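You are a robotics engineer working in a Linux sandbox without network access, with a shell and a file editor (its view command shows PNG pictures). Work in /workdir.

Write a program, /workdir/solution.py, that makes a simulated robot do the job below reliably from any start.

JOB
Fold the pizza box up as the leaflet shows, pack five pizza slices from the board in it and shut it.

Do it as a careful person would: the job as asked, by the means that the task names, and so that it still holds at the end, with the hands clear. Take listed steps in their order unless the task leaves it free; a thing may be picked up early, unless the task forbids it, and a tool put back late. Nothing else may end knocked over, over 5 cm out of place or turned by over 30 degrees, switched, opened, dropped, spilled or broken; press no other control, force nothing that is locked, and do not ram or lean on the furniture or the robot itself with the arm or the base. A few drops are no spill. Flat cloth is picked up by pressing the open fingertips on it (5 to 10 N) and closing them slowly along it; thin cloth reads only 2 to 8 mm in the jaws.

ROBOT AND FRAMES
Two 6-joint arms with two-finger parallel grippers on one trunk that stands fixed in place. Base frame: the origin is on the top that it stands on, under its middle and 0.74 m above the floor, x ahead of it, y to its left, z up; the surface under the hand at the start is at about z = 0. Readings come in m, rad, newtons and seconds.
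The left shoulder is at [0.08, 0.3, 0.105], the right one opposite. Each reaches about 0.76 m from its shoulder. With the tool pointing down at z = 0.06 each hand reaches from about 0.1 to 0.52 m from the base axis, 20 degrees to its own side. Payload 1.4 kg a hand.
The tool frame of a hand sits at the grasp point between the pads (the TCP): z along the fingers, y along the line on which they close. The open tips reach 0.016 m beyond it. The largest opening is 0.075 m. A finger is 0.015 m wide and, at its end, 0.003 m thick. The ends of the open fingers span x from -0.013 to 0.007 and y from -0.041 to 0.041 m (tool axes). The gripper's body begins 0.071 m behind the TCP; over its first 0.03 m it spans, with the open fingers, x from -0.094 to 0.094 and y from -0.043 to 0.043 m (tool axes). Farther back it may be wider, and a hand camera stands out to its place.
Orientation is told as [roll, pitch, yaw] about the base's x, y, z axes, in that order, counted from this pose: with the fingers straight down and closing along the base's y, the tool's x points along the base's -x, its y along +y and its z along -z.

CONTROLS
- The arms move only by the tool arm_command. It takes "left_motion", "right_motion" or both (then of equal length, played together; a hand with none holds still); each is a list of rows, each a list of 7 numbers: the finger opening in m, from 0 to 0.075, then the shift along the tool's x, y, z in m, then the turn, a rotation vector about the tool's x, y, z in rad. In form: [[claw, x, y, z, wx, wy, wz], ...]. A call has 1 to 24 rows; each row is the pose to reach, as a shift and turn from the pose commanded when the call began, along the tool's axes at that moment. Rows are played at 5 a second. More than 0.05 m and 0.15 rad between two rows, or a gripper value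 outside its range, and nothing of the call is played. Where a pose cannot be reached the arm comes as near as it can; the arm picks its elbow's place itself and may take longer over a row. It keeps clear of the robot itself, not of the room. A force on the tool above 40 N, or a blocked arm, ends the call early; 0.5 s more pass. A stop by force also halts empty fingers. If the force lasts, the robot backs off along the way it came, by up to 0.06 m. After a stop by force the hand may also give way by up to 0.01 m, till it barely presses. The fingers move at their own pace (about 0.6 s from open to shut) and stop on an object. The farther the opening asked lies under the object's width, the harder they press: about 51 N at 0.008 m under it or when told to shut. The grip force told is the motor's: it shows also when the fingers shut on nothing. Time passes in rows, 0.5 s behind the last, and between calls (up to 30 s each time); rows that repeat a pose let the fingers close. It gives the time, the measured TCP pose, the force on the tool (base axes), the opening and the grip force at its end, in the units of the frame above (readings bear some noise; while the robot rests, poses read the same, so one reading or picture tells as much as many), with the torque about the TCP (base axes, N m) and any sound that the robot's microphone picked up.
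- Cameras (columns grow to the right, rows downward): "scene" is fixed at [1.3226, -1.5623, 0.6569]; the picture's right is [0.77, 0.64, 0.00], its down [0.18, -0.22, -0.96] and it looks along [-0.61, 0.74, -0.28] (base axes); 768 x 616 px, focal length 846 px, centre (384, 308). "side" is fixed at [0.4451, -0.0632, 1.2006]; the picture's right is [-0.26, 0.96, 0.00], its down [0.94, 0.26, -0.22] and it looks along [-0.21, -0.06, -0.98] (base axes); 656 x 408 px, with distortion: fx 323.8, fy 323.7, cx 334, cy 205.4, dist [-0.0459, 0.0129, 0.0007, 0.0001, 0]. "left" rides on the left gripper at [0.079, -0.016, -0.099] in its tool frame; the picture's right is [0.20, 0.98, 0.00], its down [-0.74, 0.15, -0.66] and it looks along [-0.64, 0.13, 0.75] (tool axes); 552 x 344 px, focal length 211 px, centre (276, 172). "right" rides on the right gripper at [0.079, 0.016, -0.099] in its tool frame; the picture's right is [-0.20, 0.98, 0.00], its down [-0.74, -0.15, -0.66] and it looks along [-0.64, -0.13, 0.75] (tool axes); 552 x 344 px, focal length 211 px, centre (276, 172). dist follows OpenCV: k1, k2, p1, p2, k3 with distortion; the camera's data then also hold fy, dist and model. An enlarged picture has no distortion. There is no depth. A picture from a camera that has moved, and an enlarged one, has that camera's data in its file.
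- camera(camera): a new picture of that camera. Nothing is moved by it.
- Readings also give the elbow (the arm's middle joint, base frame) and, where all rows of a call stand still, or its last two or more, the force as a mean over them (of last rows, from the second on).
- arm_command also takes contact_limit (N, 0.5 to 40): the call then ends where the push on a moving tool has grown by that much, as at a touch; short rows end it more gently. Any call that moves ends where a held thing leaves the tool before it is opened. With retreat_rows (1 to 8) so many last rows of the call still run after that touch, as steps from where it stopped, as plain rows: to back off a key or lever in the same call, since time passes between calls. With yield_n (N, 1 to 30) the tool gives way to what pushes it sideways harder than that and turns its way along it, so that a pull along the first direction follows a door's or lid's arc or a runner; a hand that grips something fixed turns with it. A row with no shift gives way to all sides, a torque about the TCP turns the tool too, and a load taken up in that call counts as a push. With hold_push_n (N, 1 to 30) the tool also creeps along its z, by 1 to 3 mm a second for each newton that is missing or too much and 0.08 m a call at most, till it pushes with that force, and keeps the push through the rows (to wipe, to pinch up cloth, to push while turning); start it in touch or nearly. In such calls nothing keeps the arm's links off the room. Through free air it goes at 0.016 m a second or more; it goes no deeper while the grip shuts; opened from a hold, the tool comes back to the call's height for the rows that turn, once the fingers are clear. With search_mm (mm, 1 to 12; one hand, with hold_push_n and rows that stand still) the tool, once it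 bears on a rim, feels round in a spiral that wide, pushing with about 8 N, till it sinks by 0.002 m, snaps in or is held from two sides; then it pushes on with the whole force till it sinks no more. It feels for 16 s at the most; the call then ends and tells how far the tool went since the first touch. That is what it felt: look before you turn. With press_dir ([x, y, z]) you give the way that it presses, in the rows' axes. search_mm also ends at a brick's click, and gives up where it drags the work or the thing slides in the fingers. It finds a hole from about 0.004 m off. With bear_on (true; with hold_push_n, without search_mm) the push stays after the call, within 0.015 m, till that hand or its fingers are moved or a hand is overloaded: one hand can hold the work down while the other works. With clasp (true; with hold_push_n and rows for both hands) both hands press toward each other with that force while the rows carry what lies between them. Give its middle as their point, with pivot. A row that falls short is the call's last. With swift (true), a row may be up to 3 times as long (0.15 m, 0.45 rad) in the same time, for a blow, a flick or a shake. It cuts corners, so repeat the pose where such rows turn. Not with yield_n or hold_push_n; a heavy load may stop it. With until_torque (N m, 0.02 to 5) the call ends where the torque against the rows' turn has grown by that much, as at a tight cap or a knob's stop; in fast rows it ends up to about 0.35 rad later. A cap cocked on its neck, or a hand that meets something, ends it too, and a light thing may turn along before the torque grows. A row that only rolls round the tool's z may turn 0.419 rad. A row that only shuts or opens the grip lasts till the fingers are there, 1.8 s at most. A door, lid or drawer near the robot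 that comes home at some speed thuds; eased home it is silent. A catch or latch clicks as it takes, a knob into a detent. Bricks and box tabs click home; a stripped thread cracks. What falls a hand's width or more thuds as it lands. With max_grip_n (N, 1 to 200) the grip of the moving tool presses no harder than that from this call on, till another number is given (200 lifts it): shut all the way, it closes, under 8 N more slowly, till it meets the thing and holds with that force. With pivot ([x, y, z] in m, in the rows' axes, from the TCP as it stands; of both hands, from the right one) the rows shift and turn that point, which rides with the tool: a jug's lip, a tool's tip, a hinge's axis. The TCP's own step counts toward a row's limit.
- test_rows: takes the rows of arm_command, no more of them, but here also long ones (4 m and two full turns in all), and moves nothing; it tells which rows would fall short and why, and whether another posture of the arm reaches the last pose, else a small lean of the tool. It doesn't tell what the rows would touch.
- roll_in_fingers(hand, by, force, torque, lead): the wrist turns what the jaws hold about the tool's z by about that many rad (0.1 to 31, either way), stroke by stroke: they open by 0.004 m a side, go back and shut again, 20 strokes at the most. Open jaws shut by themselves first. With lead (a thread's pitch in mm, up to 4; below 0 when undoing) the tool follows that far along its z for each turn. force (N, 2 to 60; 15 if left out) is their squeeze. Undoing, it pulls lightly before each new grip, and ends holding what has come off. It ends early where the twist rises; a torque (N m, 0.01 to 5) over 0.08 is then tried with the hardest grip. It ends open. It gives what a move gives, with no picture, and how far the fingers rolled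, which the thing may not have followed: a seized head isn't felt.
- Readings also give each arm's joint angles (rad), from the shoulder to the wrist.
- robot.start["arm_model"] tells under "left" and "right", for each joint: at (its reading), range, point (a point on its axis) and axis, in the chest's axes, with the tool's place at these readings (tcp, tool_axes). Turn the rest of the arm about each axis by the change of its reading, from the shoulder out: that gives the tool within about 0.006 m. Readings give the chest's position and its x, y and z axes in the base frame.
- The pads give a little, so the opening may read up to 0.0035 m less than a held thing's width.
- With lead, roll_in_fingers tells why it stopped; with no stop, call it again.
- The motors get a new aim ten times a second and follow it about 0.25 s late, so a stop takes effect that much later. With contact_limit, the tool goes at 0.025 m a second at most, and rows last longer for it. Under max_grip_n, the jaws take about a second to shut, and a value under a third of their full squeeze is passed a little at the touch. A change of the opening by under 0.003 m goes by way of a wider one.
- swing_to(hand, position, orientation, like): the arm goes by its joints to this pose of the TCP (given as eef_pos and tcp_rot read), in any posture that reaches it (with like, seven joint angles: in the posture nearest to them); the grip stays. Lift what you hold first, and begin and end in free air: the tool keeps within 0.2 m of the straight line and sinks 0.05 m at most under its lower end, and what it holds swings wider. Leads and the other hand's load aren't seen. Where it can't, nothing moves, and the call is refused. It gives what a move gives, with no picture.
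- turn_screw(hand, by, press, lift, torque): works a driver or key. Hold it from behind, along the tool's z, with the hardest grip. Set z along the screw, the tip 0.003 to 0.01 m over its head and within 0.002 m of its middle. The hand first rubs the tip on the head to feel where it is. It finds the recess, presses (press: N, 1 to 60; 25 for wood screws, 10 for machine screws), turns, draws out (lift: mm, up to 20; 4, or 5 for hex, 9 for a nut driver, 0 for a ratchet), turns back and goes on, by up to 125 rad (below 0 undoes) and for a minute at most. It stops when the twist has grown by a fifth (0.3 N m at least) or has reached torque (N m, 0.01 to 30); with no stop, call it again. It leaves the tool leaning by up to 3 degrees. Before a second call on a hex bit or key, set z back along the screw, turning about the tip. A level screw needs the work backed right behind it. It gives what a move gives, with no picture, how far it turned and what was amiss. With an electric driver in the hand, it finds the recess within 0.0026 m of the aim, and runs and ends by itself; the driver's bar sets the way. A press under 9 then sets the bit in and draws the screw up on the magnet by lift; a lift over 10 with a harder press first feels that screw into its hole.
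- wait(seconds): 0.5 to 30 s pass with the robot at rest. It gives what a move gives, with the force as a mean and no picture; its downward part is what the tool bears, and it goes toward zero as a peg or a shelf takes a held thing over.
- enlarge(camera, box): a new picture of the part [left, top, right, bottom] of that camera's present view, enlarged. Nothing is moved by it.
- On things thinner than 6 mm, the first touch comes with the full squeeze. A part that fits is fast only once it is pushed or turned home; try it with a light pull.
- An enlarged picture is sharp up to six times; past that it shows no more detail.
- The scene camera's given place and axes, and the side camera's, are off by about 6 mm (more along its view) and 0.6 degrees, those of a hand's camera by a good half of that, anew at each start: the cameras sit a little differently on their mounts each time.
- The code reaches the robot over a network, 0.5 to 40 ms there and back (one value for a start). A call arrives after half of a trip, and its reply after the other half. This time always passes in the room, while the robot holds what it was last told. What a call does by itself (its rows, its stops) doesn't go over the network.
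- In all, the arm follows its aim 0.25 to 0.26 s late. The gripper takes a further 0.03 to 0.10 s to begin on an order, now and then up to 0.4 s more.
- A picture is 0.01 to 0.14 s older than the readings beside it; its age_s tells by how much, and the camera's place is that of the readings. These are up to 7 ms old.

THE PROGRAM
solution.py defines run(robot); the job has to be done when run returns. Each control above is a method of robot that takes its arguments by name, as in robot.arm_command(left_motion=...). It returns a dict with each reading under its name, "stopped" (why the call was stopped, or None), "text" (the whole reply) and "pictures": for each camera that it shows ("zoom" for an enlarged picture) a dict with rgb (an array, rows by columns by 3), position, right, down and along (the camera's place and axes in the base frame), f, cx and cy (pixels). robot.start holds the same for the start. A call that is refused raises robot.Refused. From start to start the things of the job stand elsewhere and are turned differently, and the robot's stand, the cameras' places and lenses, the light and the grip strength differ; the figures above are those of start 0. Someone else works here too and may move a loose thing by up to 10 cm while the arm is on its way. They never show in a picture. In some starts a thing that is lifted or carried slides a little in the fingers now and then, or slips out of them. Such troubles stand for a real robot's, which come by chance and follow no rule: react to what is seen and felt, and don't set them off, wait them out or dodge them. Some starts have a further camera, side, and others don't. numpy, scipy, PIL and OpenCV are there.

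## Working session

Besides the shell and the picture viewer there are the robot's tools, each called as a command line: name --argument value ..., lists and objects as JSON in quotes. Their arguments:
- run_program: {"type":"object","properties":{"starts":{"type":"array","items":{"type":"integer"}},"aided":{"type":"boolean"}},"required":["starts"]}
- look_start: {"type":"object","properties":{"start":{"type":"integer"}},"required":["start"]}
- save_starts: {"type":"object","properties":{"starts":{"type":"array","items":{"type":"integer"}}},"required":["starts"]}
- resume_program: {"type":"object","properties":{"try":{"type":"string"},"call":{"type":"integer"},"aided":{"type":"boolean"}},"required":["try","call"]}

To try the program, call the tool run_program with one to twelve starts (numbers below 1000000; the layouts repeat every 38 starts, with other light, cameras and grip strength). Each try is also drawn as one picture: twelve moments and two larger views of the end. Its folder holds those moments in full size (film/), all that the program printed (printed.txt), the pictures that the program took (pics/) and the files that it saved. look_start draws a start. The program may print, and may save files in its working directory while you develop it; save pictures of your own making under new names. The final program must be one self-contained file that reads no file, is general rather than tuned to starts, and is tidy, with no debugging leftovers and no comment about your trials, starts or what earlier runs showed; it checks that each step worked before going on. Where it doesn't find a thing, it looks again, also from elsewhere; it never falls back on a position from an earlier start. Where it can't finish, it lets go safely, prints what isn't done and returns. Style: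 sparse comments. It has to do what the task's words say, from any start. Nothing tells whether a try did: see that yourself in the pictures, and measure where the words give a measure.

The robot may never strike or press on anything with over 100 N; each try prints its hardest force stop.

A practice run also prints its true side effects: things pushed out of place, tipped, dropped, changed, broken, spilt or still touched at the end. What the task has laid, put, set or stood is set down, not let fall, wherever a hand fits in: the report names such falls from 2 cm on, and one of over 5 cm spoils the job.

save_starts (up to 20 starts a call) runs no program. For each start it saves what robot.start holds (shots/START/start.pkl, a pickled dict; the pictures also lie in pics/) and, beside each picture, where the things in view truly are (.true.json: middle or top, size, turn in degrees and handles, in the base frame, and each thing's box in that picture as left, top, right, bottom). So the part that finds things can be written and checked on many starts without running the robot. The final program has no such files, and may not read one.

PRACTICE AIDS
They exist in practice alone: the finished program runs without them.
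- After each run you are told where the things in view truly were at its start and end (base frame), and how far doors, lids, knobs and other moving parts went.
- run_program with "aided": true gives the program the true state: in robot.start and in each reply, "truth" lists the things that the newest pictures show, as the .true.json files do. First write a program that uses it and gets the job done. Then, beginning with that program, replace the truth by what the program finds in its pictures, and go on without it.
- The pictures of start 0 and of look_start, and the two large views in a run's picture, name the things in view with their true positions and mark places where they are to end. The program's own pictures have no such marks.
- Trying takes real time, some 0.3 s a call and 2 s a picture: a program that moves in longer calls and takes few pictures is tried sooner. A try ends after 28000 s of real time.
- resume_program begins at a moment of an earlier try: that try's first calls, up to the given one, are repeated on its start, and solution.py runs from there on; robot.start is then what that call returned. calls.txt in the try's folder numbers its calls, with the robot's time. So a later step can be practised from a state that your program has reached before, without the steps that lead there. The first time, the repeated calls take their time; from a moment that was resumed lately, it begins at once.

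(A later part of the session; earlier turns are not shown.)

```bash
cd /workdir && cat src/plan.py
```

```text
CELL = 0.015
PRESSES = [(turn(Y, -rad(lean)) @ turn(X, rad(side)) @ turn(Z, rad(roll)) @ DOWN, math.hypot(lean, side) / 60 + abs(roll) / 500)
           for lean, side in ((0, 0), (12, 0), (24, 0), (34, 0), (0, 25), (0, -25), (20, 25), (20, -25), (32, 18), (32, -18))
           for roll in (0, 35, -35, 68, -68, 95, -95)]
AROUND = np.stack(np.meshgrid(*[np.arange(-0.9, 0.9, CELL)] * 2, indexing='ij'), -1)


def lookup(raster, corner, cell, xy):
    i = np.clip(np.round((xy - corner) / cell).astype(int), 0, np.array(raster.shape) - 1)
    return raster[i[..., 0], i[..., 1]]


def stand_map(chain, paths):
    """For each place of an arm's foot in the box's frame: how far it is inside the region whence one of the paths is in reach."""
    feet = AROUND.reshape(-1, 2)
    good = np.zeros(len(feet), bool)
    for Ts in paths:
        left = np.nonzero(~good & (np.linalg.norm(feet - Ts[0, :2, 3], axis=1) < 0.7))[0]
        for T in Ts[np.unique(np.linspace(0, len(Ts) - 1, 12).astype(int))]:
            d = T[:2, 3] - feet[left]
            ahead = np.zeros((len(left), 4, 4))
            c, s = (d / (np.linalg.norm(d, axis=1, keepdims=True) + 1e-9)).T[..., None]
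            ahead[:, 0], ahead[:, 1], ahead[:, 2] = c * T[0] + s * T[1], c * T[1] - s * T[0], T[2]
            ahead[:, :2, 3] = chain.base + np.outer(np.linalg.norm(d, axis=1), (1, 0))
            left = left[chain.joints(ahead)[1] > 0.1]
        good[left] = True
    good = good.reshape(AROUND.shape[:2])
    return np.where(good, ndimage.distance_transform_edt(good) - 0.5, 0.5 - ndimage.distance_transform_edt(~good)) * CELL


class NoPlace(Snag):
    """The box can't be taken to where the next job could be done."""


class Job:
    """One step of the work: the ways to do it, the panels that the hand is meant to touch, and the ways to hold the box
    meanwhile: by a side wall, with a stop in front of it, or pressed down at one of some spots."""

    def __init__(self, name, rank, angles, after, make, busy=(), holds=(), picks=None, optional=False):
        self.name, self.rank, self.angles, self.after = name, rank, dict(angles), after
        self.make, self.busy, self.holds, self.picks, self.optional = make, busy, holds, picks, optional
        self.folds = {n: rad(a) for n, a in angles.items()}

    def grips(self):
        if 'stop' in self.holds:
            return stops()
        return wall_grips(self.angles, (0, 12, -12, 24, -24, 35, -35), True)

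    def ways(self):
        card = Space(card_slabs(np.eye(4), self.folds, [*self.busy, *lying(self.folds)]))
        ways = []
        for way in self.make():
            free = card.clearance(hand_balls(way.Ts, way.spans)).min()
            way.cost += 100 * max(0, 0.008 - free)
            if free > -0.002 and way.cost < np.inf:
                ways.append(way)
        return ways


def wall_grips(angles, leans=(0,), sides_only=False, bends=(0,)):
    """Pinches from above on the walls that stand: pose at rest, pose upright, and cost."""
    out, places = [], (0, 0.012, -0.015, -0.03) if sides_only else PLACES['side']
    folds = {name: rad(a) for name, a in angles.items()}
    for name, places in (('side+', places), ('side-', places), ('front', () if sides_only else (0, -0.07, 0.07))):
        if angles[name] > (85 if name == 'front' else 32):
            along = PANELS[name]['axis']
            across = np.cross(Z, along)
            pinched = ['front', 'rim', 'inner', 'ear+', 'ear-'] if name == 'front' else [name]
            others = Space(card_slabs(np.eye(4), folds, pinched + lying(folds)))
            for s, flip, lean, bend in itertools.product(places, (1, -1), leans, (0,) if locked(folds) else bends):
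                upright, height = (88, 0.022) if sides_only else (90 + bend, 0.027)
                foot = PANELS[name]['point'] + s * np.abs(along) - 0.003 * across * (name == 'front')
                R = turn(along, rad(upright - 90)) @ turn(across, rad(lean)) @ axes(-Z, flip * across)
                Ts = np.array([tip_pose(foot + turn(along, rad(a)) @ across * (height + 0.007 * (a < 50)), R) for a in (angles[name], upright)])
                free = others.clearance(hand_balls(Ts, 0.045)).min()
                if free > 0.005:
                    out.append((*Ts, abs(lean) / 40 + abs(bend) / 25 + abs(s) + 50 * max(0, 0.012 - free)))
    return out


def floor_grips(angles, packed):
    """Both fingertips pressed on card that lies flat, which they grip better than the table does."""
    folds = {name: rad(a) for name, a in angles.items()}
    walls = Space(card_slabs(np.eye(4), folds, lying(folds)))
    Ts = [tip_pose(vec(u, v, THICK), axes(-Z, out)) for name, u in (('base', 0), ('back', -0.1), ('front', 0.1), ('lid', -0.19))
          for v in (0, 0.06, -0.06) for out in (X, Y, -X, -Y) if name in lying(folds) and not packed]
    return [(T, T, 0.0) for T in Ts if walls.clearance(hand_balls(T, OPEN)).min() > 0.005]


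def on_floor(grip):
    return apply(grip[1], (0, 0, TIP))[2] < 0.01


def stops(line=0.0):
    """Shut fingers that lean against the front wall: pose near it, pose at it, and cost."""
    out = []
    for s, flip, lean in itertools.product((0, 0.02, -0.02), (1, -1), (0, 15, -15)):
        T = aside_step(tip_pose((line + s) * Y, turn(X, rad(lean)) @ axes(-Z, flip * X)), *STOP).T
        out.append((shifted(T, 0.012 * X), T, abs(lean) / 40 + 25 * abs(s)))
    return out


@functools.cache
def slice_grips(far):
    """Grips in a slice's frame: cost, pitch and tool pose."""
    middle = vec(0, 0, 0.012)
    tilts, yaws, pitches, shifts = ((0, 10, 17), (0, 15, 23, 30), (0, 15, 28, 38, 46), (0, 0.025)) if far else ((0, 12), (0, 12, 20), PITCHES, (0,))
    return [(abs(tilt) / 10 + abs(yaw) / 15 + 20 * abs(shift), pitch,
             pose(shift * Y) @ about(middle, Y, rad(tilt)) @ about(middle, Z, rad(yaw)) @ slice_grip(pitch, flip))
            for tilt, yaw, pitch, shift in itertools.product(*[{*a, *(-np.array(a))} for a in (tilts, yaws, pitches, shifts)]) for flip in (1, -1)]


def handy(picks):
    return any(abs(pitch) <= 15 and cost < 1.6 for (_, pitch), (cost, _, _) in picks.items())


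class Hands(Rig):
    """Chooses hands and postures for the jobs, and keeps the arms clear of things and of each other."""

    def __init__(self, robot):
        super().__init__(robot)
        self.site = Site(np.eye(4), vec(1, 1), flat_pose(9, 9, 0), [])
        self.holding, self.picked, self.packed, self.shunned = None, None, 0, []
        self.maps, self.fumbles, self.balks = {}, collections.defaultdict(list), collections.defaultdict(list)
        self.tries, self.strains, self.jams, self.cramped = (collections.Counter() for _ in range(4))
        self.dice = np.random.default_rng(0)

    def space(self, hand):
        w, arm = self.world, self.balls(other(hand)) + (0, 0, 0, 0.012)
        return Space([TABLE_SLAB] + card_slabs(w.box(), w.folds()) + self.site.slabs(), np.vstack([POST_BALLS, arm]))

    def route(self, hand, step, load=None, effort=100):
        jaw = max(step.span, self.width(hand))
        return free_path(self.world.chain[hand], self.space(hand), self.posture(hand), self.posture(hand, step.T), jaw, load, effort)

    def travel(self, hand, step, load=None):
        chain = self.world.chain[hand]
        if hand == self.holding:
            self.let_go()
        if not self.synced[hand]:
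            self.swing(hand, self.aim[hand].T)
        route = self.route(hand, step, load)
        if route is None and not self.holding:
            self.park(other(hand), arm_balls(chain, joint_path([self.posture(hand), self.posture(hand, step.T)]), OPEN))
            route = self.route(hand, step, load)
        if route is None:
            raise Snag('no free path')
        steps = [Step(T, step.jaw) for T in chain.forward(joint_path(route, 0.13))[1:]]
        self.move(hand, *steps, pace=0.045 if load is None else 0.03, rest=1, **({} if load is not None else {'max_grip_n': 200}))

    def sweep(self, hand, job, way, box):
        """The balls of the arm along this way and the room that it has, if it is in reach and clear of things."""
        wary, Ts = np.clip(len(self.balks[job.name]) - self.cramped[job.name], 0, 4), box @ way.Ts
        if any(h == hand and np.linalg.norm(Ts[:, :3, 3] - spot, axis=1).min() < 0.035 * (wary - 1) for h, spot in self.balks[job.name]):
            return None
        q, room = self.world.reach(hand, Ts)
        if room.min() > 0.05 + 0.04 * min(2, wary) and (self.site.support(apply(box, way.ground)) > 0.008).all():
            balls = arm_balls(self.world.chain[hand], q, way.spans)
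            if (Space(self.site.slabs()).clearance(balls).min() > 0.003 and Space(balls=POST_BALLS).clearance(balls).min() > 0.018 + 0.012 * wary
                    and Space(self.site.slabs(), POST_BALLS).clearance(carried(box, way.sweep)).min(initial=1) > 0.002):
                return balls, room.min()

    def holds(self, hand, job, how, box):
        """The poses in which this hand could hold the box: approach, hold and cost."""
        if how == 'side':
            return [(box @ rest, box @ up, cost) for rest, up, cost in job.grips]
        out = []
        for spot in how:
            p = apply(box, (*spot, THICK))
            d = p[:2] - self.world.chain[hand].base
            if self.site.support(p) > 0.015 and np.linalg.norm(d) < 0.62:
                facing = turn(Z, math.atan2(d[1], d[0]))
                for R, cost in PRESSES:
                    T = tip_pose(p, facing @ R)
                    out.append((T, T, cost + 0.3 * (abs(spot[0]) > 0.046)))
        return out

    def find_stop(self, hand, box, balls, way):
        """The best pose for this hand at the front wall, if it can do its part in shutting the lid from there."""
        near, Ts, cost = (np.array(a) for a in zip(*stops(way.line)))
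        things, free, room = Space(self.site.slabs(), POST_BALLS + (0, 0, 0, 0.015)), np.ones(len(Ts)), np.ones(len(Ts))
        for place, rows in way.company().items():
            q, spare = self.world.reach(hand, [box @ aside_step(T, *place).T for T in Ts])
            room = np.minimum(room, spare)
            ok = (room > 0.07) & (free > 0.005)
            if not ok.any():
                return None
            arm = arm_balls(self.world.chain[hand], q[ok], 0.0)
            free[ok] = np.min([free[ok], things.clearance(arm).min(1), Space(balls=balls[rows]).clearance(arm).min(1)], 0)
        cost += 30 * np.maximum(0, 0.02 - free) + 4 * np.maximum(0, 0.2 - room) + 100 * ~(ok & (free > 0.005))
        i = np.argmin(cost)
        return (cost[i], box @ near[i], box @ Ts[i], 'stop') if cost[i] < 50 else None

    def find_hold(self, hand, job, how, box, balls, way):
        """The best hold for this hand that keeps out of the way of the other one and the card: cost, approach, hold and kind."""
        if how == 'stop':
            return self.find_stop(hand, box, balls, way)
        avoid, card, on_wall = Space(balls=balls), Space(balls=carried(box, way.sweep)), how == 'side'
        if self.holding == hand and not on_wall and self.aim[hand].wrench.any() and box is self.here:
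            spot = apply(inv(box) @ self.aim[hand].T, (0, 0, TIP))[:2]
            if (np.linalg.norm(np.array(how) - spot, axis=1).min() < 0.02
                    and min(space.clearance(self.balls(hand)).min() for space in (avoid, card)) > 0.015):
                return -0.5, None, None, how
        holds = self.holds(hand, job, how, box)
        if not holds:
            return None
        near, Ts, cost = (np.array(a) for a in zip(*holds))
        q, room = self.world.reach(hand, Ts)
        ok = np.nonzero((room > 0.1) & (self.world.reach(hand, pose(0.045 * Z) @ Ts)[1] > 0.05))[0]
        if not len(ok):
            return None
        arm = arm_balls(self.world.chain[hand], q[ok], 0.0)
        free = Space(card_slabs(box, job.folds, lying(job.folds)) + self.site.slabs()).clearance(arm)[:, FINGERS * on_wall:].min(1)
        free = np.min([free, card.clearance(arm).min(1), Space(balls=POST_BALLS).clearance(arm).min(1) - 0.015], 0)
        aside = np.minimum(avoid.clearance(arm), avoid.clearance(arm + (0, 0, 0.045, 0)) + 0.004).min(1)
        cost = cost[ok] + 40 * np.maximum(0, 0.02 - free) + 30 * np.maximum(0, 0.035 - aside) + 100 * (np.minimum(free, aside) < 0.005)
        i = np.argmin(cost)
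        return (cost[i] + (how != job.holds[self.tries[job.name] // 2 % len(job.holds)]), near[ok[i]], Ts[ok[i]], how) if cost[i] < 50 else None

    def choose(self, jobs, box=None):
        """The best job, hand, way and hold with the box at this place, or None."""
        self.here = self.world.box()
        box = self.here if box is None else box
        if jobs and jobs[0].rank > 0 and self.steadiness(vec(*box[:2, 3], yaw_of(box))[None]) < -0.03:
            return None
        options = [(way.cost + 4 * max(0, 0.25 - found[1]) + 0.3 * (hand == self.holding) + self.tries[job.name] * self.dice.uniform(0, 0.8),
                    job, hand, way, found[0])
                   for job in jobs for way in job.ways for hand in way.hands for found in [self.sweep(hand, job, way, box)] if found]
        best = None
        for cost, job, hand, way, balls in sorted(options, key=lambda o: o[0])[:20]:
            if best and cost - 0.5 > best[0]:
                break
            for hold in [self.find_hold(other(hand), job, how, box, balls, way) for how in job.holds] or [(0, None)]:
                if hold and (not best or cost + hold[0] < best[0]):
                    best = (cost + hold[0], job, hand, way, balls, hold[1:])
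        return best and best[1:]

    def let_go(self):
        if self.holding:
            hand, self.holding = self.holding, None
            T, jaw = self.aim[hand].T, max(self.aim[hand].jaw, 0.035 * (self.width(hand) > 0.0008))
            self.move(hand, *[Step(T, jaw)] * 3, Step(shifted(T, 0.045 * Z), jaw))

    def make_room(self, hand, balls):
        """Takes this hand out of the way of the balls, if it is in it."""
        if Space(balls=balls).clearance(self.balls(hand)).min() < 0.035 and not self.park(hand, balls) and not self.holding:
            self.park(other(hand), self.balls(hand))
            self.park(hand, balls)

    def park(self, hand, balls):
        avoid, chain = Space(balls=balls), self.world.chain[hand]
        outward = 1 if hand == 'left' else -1
        Ts = np.array([pose(np.r_[chain.base, 0.135] + r * turn(Z, a)[:, 0], turn(Z, a) @ DOWN)
                       for a in outward * np.radians([-40, -20, 0, 20, 40, 60]) for r in (0.2, 0.28, 0.35)])
        q = chain.joints(Ts)[0]
        parked = arm_balls(chain, q, 0.03)
        free = np.minimum(avoid.clearance(parked), self.space(hand).clearance(parked) + 0.02).min(1)
        for best in np.argsort(0.005 * np.abs(q - self.posture(hand)).sum(1) - np.minimum(free, 0.06))[:3]:
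            if self.route(hand, Step(Ts[best], self.aim[hand].jaw), effort=30):
< truncated lines 264-316 >
... * Z), 0, span=0.042), pace=0.015)
        return self.picked[1]

    def set_down(self, hand, T):
        self.move(hand, Step(shifted(T, 0.003 * Z), 0), pace=0.012, rest=2)
        self.carrying = None
        self.move(hand, *[Step(shifted(T, 0.003 * Z), 0.066)] * 3, Step(shifted(T, 0.035 * Z), 0.066), pace=0.015)

    def put_back(self):
        hand, (T, load) = self.carrying, self.picked
        here = self.tool(hand)
        if gap(here, T)[0] > 0.06:
            self.move(hand, Step(shifted(here, max(0, 0.08 - here[2, 3]) * Z), 0, span=0.042), pace=0.015)
            self.travel(hand, Step(shifted(T, 0.035 * Z), 0, span=0.042), load)
        self.set_down(hand, T)

    def bring_nearer(self, piece):
        """Moves a slice that is hard to get at to a better place on the board. Gives its new pose."""
        board, rest = self.site.board, [T for T in self.site.slices if T is not piece]
        spots = [pose(apply(board, (x, y, BOARD[2])), turn(Z, yaw_of(piece) + rad(a)))
                 for x in np.linspace(-0.075, 0.075, 5) for y in np.linspace(-0.105, 0.105, 7) for a in (0, 25, -25)]
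        things = Space([(T, SLICE * (-1, -1, 0), SLICE) for T in rest] + card_slabs(self.world.box(), self.world.folds()))
        shape = np.array([(0, y, 0.01, 0.042) for y in (-0.035, 0, 0.035)])
        spots = [T for T in spots if things.clearance(carried(T, shape)).min() > 0 and gap(T, piece)[0] > 0.04
                 and outside(board, BOARD, apply(T, shape[:, :3])).max() < -0.012]
        for (hand, pitch), (_, _, T) in sorted(self.picks(piece, True).items(), key=lambda item: item[1][0] + abs(item[0][1]) / 40):
            foot = self.world.chain[hand].base
            for spot in sorted(spots, key=lambda S: abs(np.linalg.norm(S[:2, 3] - foot) - 0.38) + 0.5 * gap(S, piece)[0]):
                end = spot @ inv(piece) @ T
                path = [shifted(blend(T, end, k), 0.035 * Z) for k in np.linspace(0, 1, 6)] + [end]
                q, room = self.world.reach(hand, path)
                if (room.min() > 0.03 and room[-1] > 0.1 and things.clearance(arm_balls(self.world.chain[hand], q, 0.066)).min() > 0.002
                        and handy(self.picks(spot))):
                    self.fetch(hand, piece, T, 0.035)
                    self.move(hand, *[Step(T, 0, span=0.042) for T in path[1:-1]], pace=0.015)
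                    self.set_down(hand, end)
                    return spot
        raise NoPlace('no better place for the slice')

    def perform(self, job, hand, way, balls, hold):
        start, late = way.steps[0].placed(self.world.box()), hold[0] is not None and self.jams[job.name] % 2
        if not job.holds or hold[0] is not None:
            self.let_go()
            if job.holds and not late:
                self.take_hold(other(hand), *hold)
            else:
                self.make_room(other(hand), np.vstack([balls.reshape(-1, 4), carried(self.world.box(), way.sweep)]))
        load = self.fetch(hand, *job.picks[hand, way.pitch][1:]) if job.picks else None
        self.jams[job.name] += 1
        self.travel(hand, start, load)
        if late:
            self.take_hold(other(hand), *hold, False)
        self.jams[job.name] -= 1
        box = self.check_box(hand)
        try:
            for move in way.moves[1:]:
                if move.steps and move.steps[0].jaw > 0.04:
                    self.carrying = None
                self.play(hand, move, box, 0.88 ** min(2, self.strains[job.name]))
        except Snag as snag:
            self.strains[job.name] += isinstance(snag, Overload)
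            self.balks[job.name] += [(hand, self.tool(hand)[:3, 3])] * ('reach' in str(snag))
            raise

    def play(self, hand, move, box, vigour):
        if isinstance(move, Until):
            for moves in move.runs:
                with contextlib.suppress(Overload):
                    for part in moves:
                        self.play(hand, part, box, vigour)
                    if move.test(self, hand):
                        return
                box[:2] = self.world.box()[:2]
            raise Snag('the card does not yield')
        if move.aside:
            T = inv(box) @ self.aim[other(hand)].T
            self.move(other(hand), *[aside_step(T, *place).placed(box) for place in move.aside], **move.options)
        elif move.feel:
            step = move.steps[0].placed(box)
            box[2, 3] += self.feel(hand, step, move.feel, THICK if apply(step.T, move.feel)[2] > 0.0025 else 0.0)
        else:
            self.move(hand, *[s.placed(box, vigour) for s in move.steps], **move.options)
            if move.pinches and self.width(hand) < 0.0008:
                raise Snag('no card in the fingers')
        self.world.bend(move.leaves, 0.1)
        if move.sight:
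            self.follow_box()
            box[:2] = self.world.box()[:2]

    def margins(self, key, paths, places):
        """For each hand, how far the box could be off from each place (x, y, heading) with one of the paths in reach."""
        if key not in self.maps:
            self.maps[key] = stand_map(self.world.chain['left'], paths())
        return np.array([lookup(self.maps[key], AROUND[0, 0], CELL, seen_from(places, self.world.chain[h].base)) for h in HANDS])

    def hold_margins(self, job, how, places):
        if how in ('side', 'stop'):
            return self.margins(how, lambda: [T[None] for _, T, cost in job.grips if cost < 0.7], places)
        d = np.array([np.linalg.norm(seen_from(places, self.world.chain[h].base)[:, None] - how, axis=2) for h in HANDS])
        return np.minimum(0.55 - d, d - 0.17).max(2)

    def job_margin(self, job, places):
        work = np.full((2, len(places)), -1.0)
        for pitch, hands in {way.pitch: way.hands for way in job.ways}.items():
            rows = [HANDS.index(hand) for hand in hands]
            margins = self.margins((job.name, pitch), lambda: [way.Ts for way in job.ways if way.pitch == pitch], places)
            work[rows] = np.maximum(work, margins)[rows]
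        if job.holds:
            work = np.minimum(work, np.max([self.hold_margins(job, how, places) for how in job.holds], 0)[::-1])
        ground = job.ways[0].ground[:, :2] if job.ways else []
        return np.min([work.max(0)] + [self.site.support(spread(places, p)) for p in ground], 0)

    def steadiness(self, places):
        """Above zero where the box's floor, and its centre of mass with the lid laid back, are well on the table."""
        return np.minimum(self.site.support(places[:, :2]) - 0.08, self.site.support(spread(places, (-0.08, 0))) - 0.06)

    def footing(self, places, folds, least=-1.0):
        """The room to spare that the box has at each place: to the table's edge, the board, the stand and the arms' feet."""
        points = np.vstack([apply(T, np.insert(MARK_XY[MARK_PANEL == i][::4], 2, 0, 1)) for i, T in enumerate(panel_frames(folds).values())])
        free = np.column_stack([self.steadiness(places), np.ones((len(places), 3))])
        for p in points[np.argsort(-np.linalg.norm(points[:, :2], axis=1))]:
            rows = np.nonzero((free >= least).all(1))[0]
            free[rows, 1:] = np.minimum(free[rows, 1:], self.site.room(spread(places[rows], p[:2]), p[2]))
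        return free

    def can_drag(self, grip, places):
        """For each hand, the places at which it has this grip in reach, past the robot's stand, and hasn't failed with it."""
        key, spot = grip[1].round(2).tobytes(), spread(places, grip[1][:2, 3])
        good = self.margins(key, lambda: [np.array([grip[1], shifted(grip[1], 0.045 * Z)])], places) > 0
        for row, hand in zip(good, HANDS):
            foot = self.world.chain[hand].base
            nearest = foot + (spot - foot) * np.clip(-(spot - foot) @ foot / ((spot - foot) ** 2).sum(1), 0, 1)[:, None]
            row &= (np.linalg.norm(nearest, axis=1) > 0.095) & (np.linalg.norm(spot, axis=1) > 0.13)
            for place in self.fumbles[hand, key][1:]:
                row &= apart(places, place) > 0.03
        return good

    def drag_grips(self, angles, here):
        """The walls' middles. If none of them is in reach here, also a slanted grip or else one on the floor."""
        grips = [grip for grip in wall_grips(angles) if grip[2] < 0.03]
        if not any(self.can_drag(grip, here).any() for grip in grips):
            more = sorted(wall_grips(angles, (0, 18, -18, 32, -32), bends=(0, 18, -15)), key=lambda grip: grip[2]) + floor_grips(angles, self.packed)
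            near = (grip for grip in more if max(self.world.reach(hand, [self.world.box() @ grip[1]])[1][0] for hand in HANDS) > 0.1)
            grips += itertools.islice((grip for grip in near if self.can_drag(grip, here).any()), 2)
        if not grips:
            raise NoPlace('no grip to drag the box by')
        return grips

    def relocate(self, jobs, ready, shun=False):
        """Drags the box to where the most of the coming jobs can be done. If no place was found before, it may crowd the board."""
        w, need = self.world, max(0, self.cramped[ready[0].name] - 1)
        x, y, heading = w.x[:3]
        grid = np.stack(np.meshgrid(x + 0.02 * np.arange(-int((x - 0.08) / 0.02), (0.6 - x) / 0.02),
                                    y + 0.02 * np.arange(-int((y + 0.6) / 0.02), (0.6 - y) / 0.02),
                                    heading + np.radians(np.arange(0, 360, 10)), indexing='ij'), -1)
        places = grid.reshape(-1, 3)
        origin = np.argmin(np.abs(places - w.x[:3]).sum(1))
        least = np.minimum((0, -0.012 * need, 0, 0), self.footing(places[[origin]], w.folds())[0] - 0.003)
        free = self.footing(places, w.folds(), least)
        nodes = np.nonzero((free >= least).all(1))[0]
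        places, free, origin = places[nodes], free[nodes], np.searchsorted(nodes, origin)
        grips = self.drag_grips(ready[0].angles, places[[origin]])
        usable = np.vstack([self.can_drag(grip, places) for grip in grips])
        effort, before = csgraph.dijkstra(drag_graph(grid.shape[:3], nodes, free, usable), directed=False, indices=origin, return_predecessors=True)
        margin = np.array([self.job_margin(job, places) for job in jobs])
        score, chain = np.zeros(len(places)), np.ones(len(places), bool)
        for rank in sorted({job.rank for job in jobs}):
            group = margin[[job.rank == rank for job in jobs]]
            score += chain * ((group > 0.012) * (1 + 10 * np.minimum(group, 0.045))).sum(0)
            chain &= (group > 0.012).all(0)
        first = margin[[job in ready for job in jobs]].max(0)
        score += 30 * np.minimum(first, 0.03) + 25 * np.minimum(free, 0.025).sum(1) - effort[:len(places)] / (3 if on_floor(grips[0]) else 25)
        score -= 50 * np.maximum(0, 0.2 - np.linalg.norm(places[:, :2], axis=1))
        self.shunned += [(ready[0].rank, w.x[:3].copy())] * shun
        for rank, place in self.shunned:
            score -= 6 * (rank == ready[0].rank) * np.exp(-(apart(places, place) / 0.07) ** 2)
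        score[first <= -0.008 * need] = -np.inf
        score[origin] = -np.inf
        for _ in range(70):
            goal = np.argmax(score)
            if score[goal] == -np.inf:
                break
            if self.choose(ready, flat_pose(*places[goal])):
                route = [goal]
                while route[-1] != origin:
                    route.append(before[route[-1]])
                layer, index = np.divmod(route[::-1], len(places))
                end = 1 + np.argmax(layer[1:] != layer[1])
                grip, hand = divmod(layer[1] - 1, 2)
                end = min(end, 6) if on_floor(grips[grip]) else end
                return self.drag(HANDS[hand], grips[grip], places[index[1:end]], free[index[1:end]])
            off = apart(places, places[goal])
            score -= 1.5 * np.exp(-(off / 0.1) ** 2) + np.where(off < (0.01 if need else 0.025), np.inf, 0)
        raise NoPlace('no place for the box')

    def drag(self, hand, grip, places, free):
        near, up, _ = grip
        places = np.column_stack([places[:, :2], np.unwrap(places[:, 2])])

        def line(a, b):
            return np.linspace(a, b, 2 + int(np.linalg.norm((b - a) * (1, 1, 0.2)) / 0.02))

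        route, i = [], 0
        while i < len(places) - 1:
            for j in range(len(places) - 1, i, -1):
                part = line(places[i], places[j])
                reach = self.world.reach(hand, [flat_pose(*p) @ up for p in part])[1]
                if reach.min() > 0.08 and (self.footing(part, self.world.folds()) >= np.minimum(0.01, free[i:j + 1].min(0)) - 0.003).all():
                    break
            route, i = route + [flat_pose(*p) for p in part[1:]], j
        self.let_go()
        Ts = [box @ up for box in route]
        box, held = self.world.box(), False
        try:
            self.make_room(other(hand), arm_balls(self.world.chain[hand], self.world.reach(hand, Ts)[0], 0.0))
            self.take_hold(hand, box @ near, box @ up, 'floor' if on_floor(grip) else 'side')
            held = True
            self.move(hand, *[Step(T, OPEN, -12 * Z) if on_floor(grip) else Step(T, 0) for T in Ts], pace=0.02, twist=0.1, rest=1)
        except Snag:
            if held:
                self.world.put_box(self.tool(hand) @ inv(up))
            self.fumbles[hand, up.round(2).tobytes()].append(self.world.x[:3].copy())
            raise
        self.world.put_box(route[-1])
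        self.let_go()
        return hand


def apart(places, place):
    return np.hypot(np.linalg.norm(places[:, :2] - place[:2], axis=1), 0.15 * wrap(places[:, 2] - place[2]))


def seen_from(places, point):
    d = (complex(*point) - (places[:, 0] + 1j * places[:, 1])) * np.exp(-1j * places[:, 2])
    return np.column_stack([d.real, d.imag])


def spread(places, point):
    d = complex(*point) * np.exp(1j * places[:, 2])
    return places[:, :2] + np.column_stack([d.real, d.imag])


def drag_graph(shape, nodes, free, usable):
    """Layer 0 holds the places with the box let go; each further layer the places with one grip on it."""
    n = len(nodes)
    number = np.full(shape, -1)
    number.ravel()[nodes] = np.arange(n)
    number = np.pad(np.pad(number, ((1, 1), (1, 1), (0, 0)), constant_values=-1), ((0, 0), (0, 0), (1, 1)), 'wrap')
    at = np.array(np.unravel_index(nodes, shape)) + 1
    toll = 1 + (60 * np.maximum(0, 0.012 - free) + 300 * np.maximum(0, -free)).sum(1)
    edges = []
    for layer, ok in enumerate(usable, 1):
        a = np.nonzero(ok)[0]
        edges.append((a, layer * n + a, np.full(len(a), 6.0)))
        for step in list(itertools.product((-1, 0, 1), repeat=3))[:13]:
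            b = number[tuple(at[:, a] + np.array(step)[:, None])]
            both = (b >= 0) & ok[b]
            edges.append((layer * n + a[both], layer * n + b[both], 0.25 * np.linalg.norm(step) * (toll[a[both]] + toll[b[both]])))
    a, b, cost = (np.concatenate(e) for e in zip(*edges))
    return sparse.csr_matrix((cost, (a, b)), shape=(n * (len(usable) + 1),) * 2)
```

```bash
cd /workdir && grep -n "^def \|^class \|^[A-Z_, ]* = " src/ops.py; sed -n '/^def lock_front/,$p' src/ops.py
```

```text
4:WIDTH = {'side': 0.0492, 'wing': 0.0411, 'flap': 0.0413, 'inner': 0.0537}
5:PLACES = {'side': (0, -0.04, 0.04), 'wing': (-0.215, -0.235, -0.195), 'flap': (0, -0.04, 0.04, -0.08, 0.08),
9:def kind(name):
13:def sign(name):
17:def frames_at(angles):
21:def span(a, b, step):
25:def toward(angle):
29:def behind(edge, spot, normal):
34:class Move:
43:class Until:
51:def yields(limit):
55:class Way:
76:def outline_balls(angles, names, radius):
83:def panel_sweep(name):
88:class Crease:
99:        R = turn(self.along, rad(roll)) @ axes(-Z, self.flip * self.out)
107:def lever(name, s, flip, rest, dip, top=48):
130:def press_over(name, s, flip, rest, top, roll):
151:def flatten(name, s, flip, rest, top):
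173:def sprung(angle):
178:def turn_ear(name, flip, lean, side, now, top):
181:    R = turn(Z, rad(lean)) @ axes(-out * Y, flip * Z)
185:        T = frames_at({'side' + name[-1]: wall, name: angle})[name] @ grip
197:FINGER_EDGE = np.vstack([np.linspace((x0, 0, 0), (x1, 0, -0.048), 25) for x0, x1 in ((0.0065, 0.007), (-0.004, -0.052))])
200:def tuck(name, flip, pitch, side, now, top):
203:    R = turn(Y, rad(pitch)) @ axes(-Z, flip * out * Y)
231:CURLED = 55
234:def wall_spot(front, curl, reach, s):
240:def raise_front(s, flip, front, curl, tilt):
242:    R = axes(toward(270 - tilt), flip * toward(-tilt))
265:def lock_front(s, flip, front, curl, tilt, slant):
269:        R = turn(toward(-tilt), rad(slant)) @ axes(toward(270 - tilt), flip * toward(-tilt))
327:BERTHS = [(-0.078, -0.086), (-0.022, -0.044), (0.02, -0.002), (0.064, 0.04), (0.091, 0.083)]
328:PITCHES = (0, 15, -15, 28, -28)
330:SOFT_GRIP = 4.5
333:def slice_grip(pitch, flip):
337:def lay_slice(berth, pitch, flip, hands):
350:def lid_angles(total, rest=(0, 0)):
357:def lid_sweep(top):
362:def raise_lid(wing, flip, now, top, pitches):
380:STOP, CLEAR = (0.0845, 0.03, 48, 0), (0.115, 0.035, 48, 0)
381:OVER = [(0.1, 0.066, 48, 0), (0.064, 0.064, 48, 0)]
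382:AWAY = [(0.065, 0.06, 44, 0), (0.078, 0.07, 48, 0), (0.125, 0.075, 48, 0)]
383:AJAR, TUCKED, SHUT = {'back': 86, 'lid': 61}, {'back': 87.5, 'lid': 89, 'flap': 90}, {'back': 88, 'lid': 92.5, 'flap': 88}
386:def aside_step(T, x, z, tilt, press):
387:    R = turn(Y, rad(tilt) - math.atan2(-T[0, 2], -T[2, 2])) @ T[:3, :3]
391:def shoehorn(tilt, press):
397:def shut_lid(s, flip, rest, flap, tilts, lean):
404:        R = turn(X, -flip * rad(lean)) @ turn(Y, -rad(tilt)) @ axes(-Z, flip * X)
def lock_front(s, flip, front, curl, tilt, slant):
    """The leading fingertip pushes the front wall against the held side and rides the inner wall over and down; if that is curled,
    the other finger does the pushing. Then the jaws pinch both walls and work the tabs over the floor till they click."""
    def step(tip, tilt, width, push=0, press=0, jaw=None):
        R = turn(toward(-tilt), rad(slant)) @ axes(toward(270 - tilt), flip * toward(-tilt))
        return Step(tip_pose(tip, R, -flip * width / 2), width if jaw is None else jaw, -push * X - press * Z, tip, width)

    def spot(f, c):
        root, tip = wall_spot(f, c, 0, s), wall_spot(f, c, np.interp(c, (100, 135), (0.03, 0.04)), s)
        return root + (tip - root) * (min(1, (0.077 - root[2]) / (tip[2] - root[2])) if tip[2] > 0.077 else 1)

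    def pushing(f, off=0.0):
        lean = np.interp(f, (60, 88), (tilt, 0))
        tip = behind(wall_spot(f, curl, 0.048, s), spot(f, curl), toward(193 - lean)) + (0.003 + off) * X
        return step(tip, lean, wide, 0 if off else np.interp(f, (first, 90), (1, 5)))

    def sweeping(x, z, lean, push=0, press=0):
        return step(vec(x, s, z), lean, 0.038 / math.cos(rad(lean)), push, press)

    def folding(c, f=90):
        tip, lean = spot(f, c) + np.interp(c, (60, 90), (0.002, 0)) * X, np.interp(c, (110, 150), (0, -5))
        width = min(wide, np.interp(c, (80, 100, 130), (0.06, 0.02, 0)) + (vec(0.0805, s, 0.052) - tip) @ toward(-lean))
        push = np.interp(c, (60, 120), (5, 3)) * np.interp(f, (85, 90), (0, 1))
        return step(tip, lean, width, push, np.interp(c, (min(curl, 55), 60, 120, 160), (2, 10, 10, 4)))

    def astride(z, width=0.034):
        return step(home - (width - 0.01) / 2 * X + z * Z, 0, width)

    def pinch(lean=0, press=0):
        return step(home, lean, 0.01, 2, press, 0)

    def rock(press, grip, afresh=True):
        return [Move(*[astride(0, 0.018)] * 2, pinch(), rest=4, max_grip_n=200)] * afresh + [
            Move(*[pinch(lean, press) for lean in (0, -15, -15, 5, 5, -15, -15, 5, 5, 0)], rest=1, max_grip_n=grip)]

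    wide, home, first, steep = 0.056, spot(90, 180), min(front - 12, 55), 25 + tilt / 2
    sweep = [(*wall_spot(90, c, 0.05, v), 0.006) for c in range(0, 180, 15) for v in np.linspace(-0.12, 0.12, 17)]
    down = [folding(c) for c in span(100, 135, 6)[1:]]
    ease = [folding(76, 88), folding(76, 88), *[folding(c, 85) for c in (76, 84, 92, 92, 80, 80, 88, 96, 100, 100)]]
    if curl > CURLED:
        over = [Move(sweeping(0.13, 0.1, steep)),
                Move(sweeping(0.13, 0.062, steep), rest=1),
                Move(sweeping(0.08, 0.062, steep, 1), sweeping(0.0425, 0.062, steep, 5), pace=0.008, rest=2),
                Move(*[sweeping(0.0425, 0.062 - 0.022 * k, steep * (1 - k), 5, 8 * k) for k in np.linspace(0.2, 1, 5)], *down[-2:],
                     pace=0.006, rest=1, max_grip_n=12)]
    else:
        over = [Move(Step(shifted(pushing(first, 0.022).T, 0.04 * Z), wide)),
                Move(pushing(first, 0.022), rest=1),
                Move(*map(pushing, span(first, 90, 6)), pace=0.008, rest=2),
                Move(*map(folding, span(curl + 5, 75, 6)), pace=0.005, rest=1),
                Until(yields(18), [Move(*map(folding, (80, 84, 88, 92, 92, 80, 80, 88, 96, 96, 84, 84, 92, 96, 100)), pace=0.005, rest=2)],
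                      *[[Move(*ease, pace=0.008, rest=2)]] * 3),
                Until(yields(20), [Move(*down, rest=1, max_grip_n=12)], *[[Move(*ease, *down, pace=0.012, rest=1)]] * 3)]
    return Way(*over,
               Move(*map(folding, span(135, 160, 7)[1:]), rest=1),
               Until(lambda rig, hand: rig.clicks >= 2, [Move(pinch(-5), rest=5, max_grip_n=200)], rock(0, 200, False), rock(8, 14, False),
                     rock(20, 20), rock(0, 30), rock(28, 30), rock(14, 8), rock(20, 200), rock(28, 16)),
               Move(pinch(), *map(astride, (0, 0, 0, 0.06)), max_grip_n=200),
               cost=(20 - tilt) / 30 + abs(s) * 5 + abs(slant) / 20, ground=[vec(0.07, s, 0)], sweep=sweep)


# Where each slice is lowered across the box, and where it is then slid to, up to its neighbour.
BERTHS = [(-0.078, -0.086), (-0.022, -0.044), (0.02, -0.002), (0.064, 0.04), (0.091, 0.083)]
PITCHES = (0, 15, -15, 28, -28)
# Slices are soft, and break at about twice this squeeze (N).
SOFT_GRIP = 4.5


def slice_grip(pitch, flip):
    return tip_pose(vec(0, 0, 0.009), axes(-Z, flip * X) @ turn(Y, rad(pitch)))


def lay_slice(berth, pitch, flip, hands):
    """Slides a slice up to the last one with the fingertips just above that, and lets it settle."""
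    def at(v, lift, jaw=0.0):
        return Step(pose((-0.003, v, THICK + lift), turn(Z, math.pi / 2)) @ slice_grip(pitch, flip), jaw, span=max(jaw, 0.038))

    (first, last), low = BERTHS[berth], 0.012 if berth else 0.001
    return Way(Move(at(first, 0.07)),
               Move(at(first, 0.028), rest=1),
               Move(at(first, low), at(first, low), at(last, low), pace=0.006, rest=2),
               Move(*[at(last, low, 0.048)] * 3, at(last, 0.04, 0.048), at(last, 0.07, 0.048), pace=0.015),
               cost=abs(pitch) / 40, ground=[vec(0, last, 0)], hands=hands, pitch=pitch)


def lid_angles(total, rest=(0, 0)):
    """How the back wall's crease and the lid's share a turn, from where they rest."""
    lid = max(total - 89, rest[1] + 12 * np.clip((total - sum(rest)) / (101 - rest[0]), 0, 1) ** 2)
    return {'back': total - lid, 'lid': lid}


@functools.cache
def lid_sweep(top):
    return np.vstack([outline_balls({**lid_angles(total), 'flap': 65, 'wing+': 88, 'wing-': 88}, ('lid', 'flap', 'wing+', 'wing-'), 0.002)
                      for total in span(12, top, 8)])


def raise_lid(wing, flip, now, top, pitches):
    """Pinches a wing lightly, so that it can turn in the fingers, and raises the back wall and the lid by it."""
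    def at(total, jaw=0, back=0.0):
        pin = apply(frames_at({**lid_angles(total, now), wing: 93})[wing], (-0.213, sign(wing) * 0.15, THICK / 2))
        up = toward(90 - np.interp(total, (0, top), pitches))
        return Step(tip_pose(pin + (back - 0.009) * up, axes(-up + 0.05 * sign(wing) * Y, flip * Y)), jaw)

    cost, first, top = (95 - top) / 25 + abs(pitches[0]) / 100, sum(now), top + round(now[1] / 2)
    rest = max(first, 0.5 * (top - 25) + now[1] / 2)
    return Way(Move(at(first, 0.04, 0.04)),
               Move(at(first, 0.04), rest=1),
               Move(at(first), rest=4, max_grip_n=15, pinches=True),
               Move(*map(at, span(first, top, 6)[1:]), rest=6, leaves=lid_angles(top, now)),
               Move(*map(at, span(top, rest, 8)[1:]), at(rest, 0.036), at(rest, 0.036), at(rest, 0.036, 0.05), leaves={'back': rest - now[1], 'lid': now[1]}),
               cost=cost, sweep=lid_sweep(top))


# Places of the other hand's shut fingers while the lid is shut: x and z of the tips, the tilt, and the push downward.
STOP, CLEAR = (0.0845, 0.03, 48, 0), (0.115, 0.035, 48, 0)
OVER = [(0.1, 0.066, 48, 0), (0.064, 0.064, 48, 0)]
AWAY = [(0.065, 0.06, 44, 0), (0.078, 0.07, 48, 0), (0.125, 0.075, 48, 0)]
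AJAR, TUCKED, SHUT = {'back': 86, 'lid': 61}, {'back': 87.5, 'lid': 89, 'flap': 90}, {'back': 88, 'lid': 92.5, 'flap': 88}


def aside_step(T, x, z, tilt, press):
    R = turn(Y, rad(tilt) - math.atan2(-T[0, 2], -T[2, 2])) @ T[:3, :3]
    return Step(tip_pose(vec(x, apply(T, (0, 0, TIP))[1], z), R), 0, -press * Z)


def shoehorn(tilt, press):
    """The fingers bear on the front wall's top and reach down behind it, as a slide for the flap."""
    x, _, z = vec(0.0713, 0, 0.053) + 0.013 * toward(270 - tilt) + 0.0057 * toward(180 - tilt)
    return x, z, tilt, press


def shut_lid(s, flip, rest, flap, tilts, lean):
    """The rear finger swings the lid over. The other hand keeps the box from sliding, then leads the flap in behind the front wall."""
    def lid_spot(total, reach):
        return apply(frames_at(lid_angles(total, rest))['lid'], (-0.1282 - reach, s, 0))

    def pushing(total, force=2, jaw=OPEN, off=0.0):
        tilt = np.interp(total, (40, 100, 155), tilts)
        R = turn(X, -flip * rad(lean)) @ turn(Y, -rad(tilt)) @ axes(-Z, flip * X)
        # The flap's tip must stay short of the front finger, or the lid wedges between the jaws.
        most = (0.061 - 0.041 * toward(180 - total - flap) @ toward(tilt)) / max(0.1, toward(180 - total) @ toward(tilt))
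        reach = max(0.1495 - most, np.interp(total - rest[1], (60, 92), (0.123, 0.088)), np.interp(total, (95, 140), (0.088, 0.122)))
        rear = behind(lid_spot(total, 0.1495), lid_spot(total, reach), toward(tilt))
        rear -= np.interp(total, (0, 60), (0.012, 0)) * Z
        rear += max(0, 0.004 - rear[2]) * Z + off * toward(np.interp(total, (90, 150), (180, 110)))
        return Step(tip_pose(rear, R, -flip * jaw / 2), jaw, force * toward(90 - total), rear)

    def lower(*stages, pace=0.005, **options):
        return Move(*[pushing(total, force, 0.0) for total, force in stages], pace=pace, **options)

    def stays(angles):
        return lambda rig, hand: rig.sees_lid(angles, {'back': 85, 'lid': 73, 'flap': flap})

    first, rest = min(sum(rest), 145), np.minimum(rest, (60, 55))
    near = pushing(first, 0, off=0.022)
    free = min(Space(card_slabs(np.eye(4), {**{n: rad(a) for n, a in lid_angles(t, rest).items()}, 'flap': rad(flap)}))
               .clearance(hand_balls(pushing(t).T, OPEN)[FINGERS:]).min() for t in span(max(first, 60), 160, 15))
    return Way(Move(Step(shifted(near.T, -0.05 * near.T[:3, 2]), OPEN)),
               Move(near, rest=1),
               Move(*map(pushing, span(first, max(first, 120), 6)), pace=0.018, leaves=lid_angles(120)),
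               Move(*[pushing(t, 3) for t in span(max(first, 120), 148, 5)[1:]], pace=0.012, leaves=AJAR),
               Move(aside=[CLEAR]),
               Move(pushing(156, 3), *[pushing(163, 2, jaw) for jaw in span(OPEN, 0, 0.007)], pace=0.01, rest=1),
               lower((155, 2), (147, 2), pace=0.01, rest=1, sight=True),
               Move(aside=[*OVER, shoehorn(48, 5)], pace=0.012, rest=1),
               lower((150, 3)), Move(aside=[shoehorn(39, 5)], twist=0.06),
               lower((154, 3)), Move(aside=[shoehorn(30, 4)], twist=0.06),
               lower((160, 6), (167, 7), rest=1), Move(aside=[shoehorn(44, 2)], twist=0.08),
               lower((172, 6), rest=1), Move(aside=AWAY, pace=0.01),
               Until(stays(TUCKED), [lower((175, 4), (175, 4), (170, 0)), lower((157, 0), pace=0.01, rest=3)]),
               Until(stays(SHUT), [lower((170, 0), pace=0.015), lower((180, 12), pace=0.004, rest=15),
                                   lower((180, 0), (175, 0), pace=0.003), lower((157, 0), pace=0.01, rest=3)]),
               Move(pushing(157, 0, 0.0, 0.03)),
               cost=abs(lean) / 40 + abs(s) * 8 + (25 - tilts[1]) / 40 + (100 * max(0, 0.015 - free) if free > 0.004 else np.inf),
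               sweep=lid_sweep(160), line=s)
```

```bash
cd /workdir && sed -n 262,320p src/plan.py; ls runs | tail -14; sed -n 612,630p runs/055_start35/calls.txt | cut -c1-300
```

```text
        for best in np.argsort(0.005 * np.abs(q - self.posture(hand)).sum(1) - np.minimum(free, 0.06))[:3]:
            if self.route(hand, Step(Ts[best], self.aim[hand].jaw), effort=30):
                self.travel(hand, Step(Ts[best], self.aim[hand].jaw))
                return True

    def take_hold(self, hand, near, T, how, first=True):
        jaw = 0.045 if how == 'side' else OPEN if how == 'floor' else 0.0
        above = Step(shifted(near, 0.04 * Z), jaw)
        if first:
            self.make_room(other(hand), arm_balls(self.world.chain[hand], self.world.reach(hand, [above.T, T])[0], jaw))
        self.travel(hand, above)
        self.holding = hand
        if how == 'side':
            self.move(hand, Step(near, jaw), Step(T, 0), rest=5, max_grip_n=40)
            if self.width(hand) < 0.0008:
                raise Snag('no wall in the fingers')
        elif how == 'stop':
            self.move(hand, Step(near, 0), Step(T, 0), pace=0.015, rest=1)
        else:
            self.feel(hand, Step(T, jaw), (0, 0, TIP), THICK, 15)

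    def picks(self, piece, far=False):
        """For each hand and pitch of the tool, the best way to pick this slice: cost, slice and tool pose.
        With far, also slanted grips that are only good for a short move."""
        box = self.world.box()
        slabs = [TABLE_SLAB] + [slab for slab in self.site.slabs() if slab[0] is not piece]
        if piece[2, 3] < 0.006:
            slabs += card_slabs(box, self.world.folds()) + [(box @ flat_pose(0, v, math.pi / 2), SLICE * (-1, -1, 0), SLICE)
                                                            for _, v in BERTHS[:self.packed]]
        others, out = Space(slabs, POST_BALLS), {}
        options = slice_grips(far)
        Ts = piece @ np.array([T for _, _, T in options])
        for hand in HANDS:
            q, room = self.world.reach(hand, Ts)
            room = np.minimum(room, self.world.reach(hand, pose((0.035 if far else 0.05) * Z) @ Ts)[1] + 0.03)
            for i in np.nonzero(room > 0.06)[0]:
                cost, pitch = options[i][0] + 4 * max(0, 0.25 - room[i]), options[i][1]
                if cost < out.get((hand, pitch), [9])[0] and others.clearance(arm_balls(self.world.chain[hand], q[i], 0.064)).min() > 0.002:
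                    out[hand, pitch] = (cost, piece, Ts[i])
        best = min([cost for cost, _, _ in out.values()], default=0)
        return {key: pick for key, pick in out.items() if pick[0] < best + 1.5 + 3 * far}

    def fetch(self, hand, piece, T, lift=0.05):
        """Picks the slice up. Gives its shape in the tool's frame, as balls."""
        self.make_room(other(hand), arm_balls(self.world.chain[hand], self.world.reach(hand, [shifted(T, lift * Z), T])[0], OPEN))
        self.travel(hand, Step(shifted(T, lift * Z), 0.066))
        centres = apply(inv(T) @ piece, [(x, y, 0.01) for x in (-0.011, 0.011) for y in np.linspace(-0.043, 0.043, 5)])
        T = self.check_slice(hand, piece) @ inv(piece) @ T
        self.move(hand, Step(shifted(T, 0.02 * Z), 0.066), Step(T, 0.066), pace=0.012, rest=1)
        self.move(hand, Step(T, 0), rest=3, max_grip_n=SOFT_GRIP)
        if not 0.028 < self.width(hand) < (0.049 if lift > 0.04 else 0.061):
            raise Snag('no slice in the fingers')
        self.carrying, self.picked = hand, (T, np.insert(centres, 3, 0.012, 1))
        self.site.slices = [other_piece for other_piece in self.site.slices if other_piece is not piece]
        self.move(hand, Step(shifted(T, lift * Z), 0, span=0.042), pace=0.015)
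        return self.picked[1]

    def set_down(self, hand, T):
        self.move(hand, Step(shifted(T, 0.003 * Z), 0), pace=0.012, rest=2)
054_start175
054_start177
055_start158
055_start190
055_start28
055_start29
055_start30
055_start31
055_start32
055_start33
055_start34
055_start35
055_start36
055_start37
612 1063.0 s camera
613 1064.3 s arm_command
614 1066.8 s arm_command
615 1068.9 s arm_command
616 1068.9 s camera
617 1073.5 s arm_command
618 1073.5 s camera
619 1075.4 s arm_command
620 1078.5 s arm_command
621 1079.8 s arm_command
622 1083.6 s arm_command
623 1084.3 s arm_command
624 1085.0 s swing_to
625 1088.5 s arm_command
626 1090.0 s arm_command
627 1092.1 s arm_command
628 1093.0 s arm_command
629 1094.2 s arm_command
630 1094.2 s camera
```

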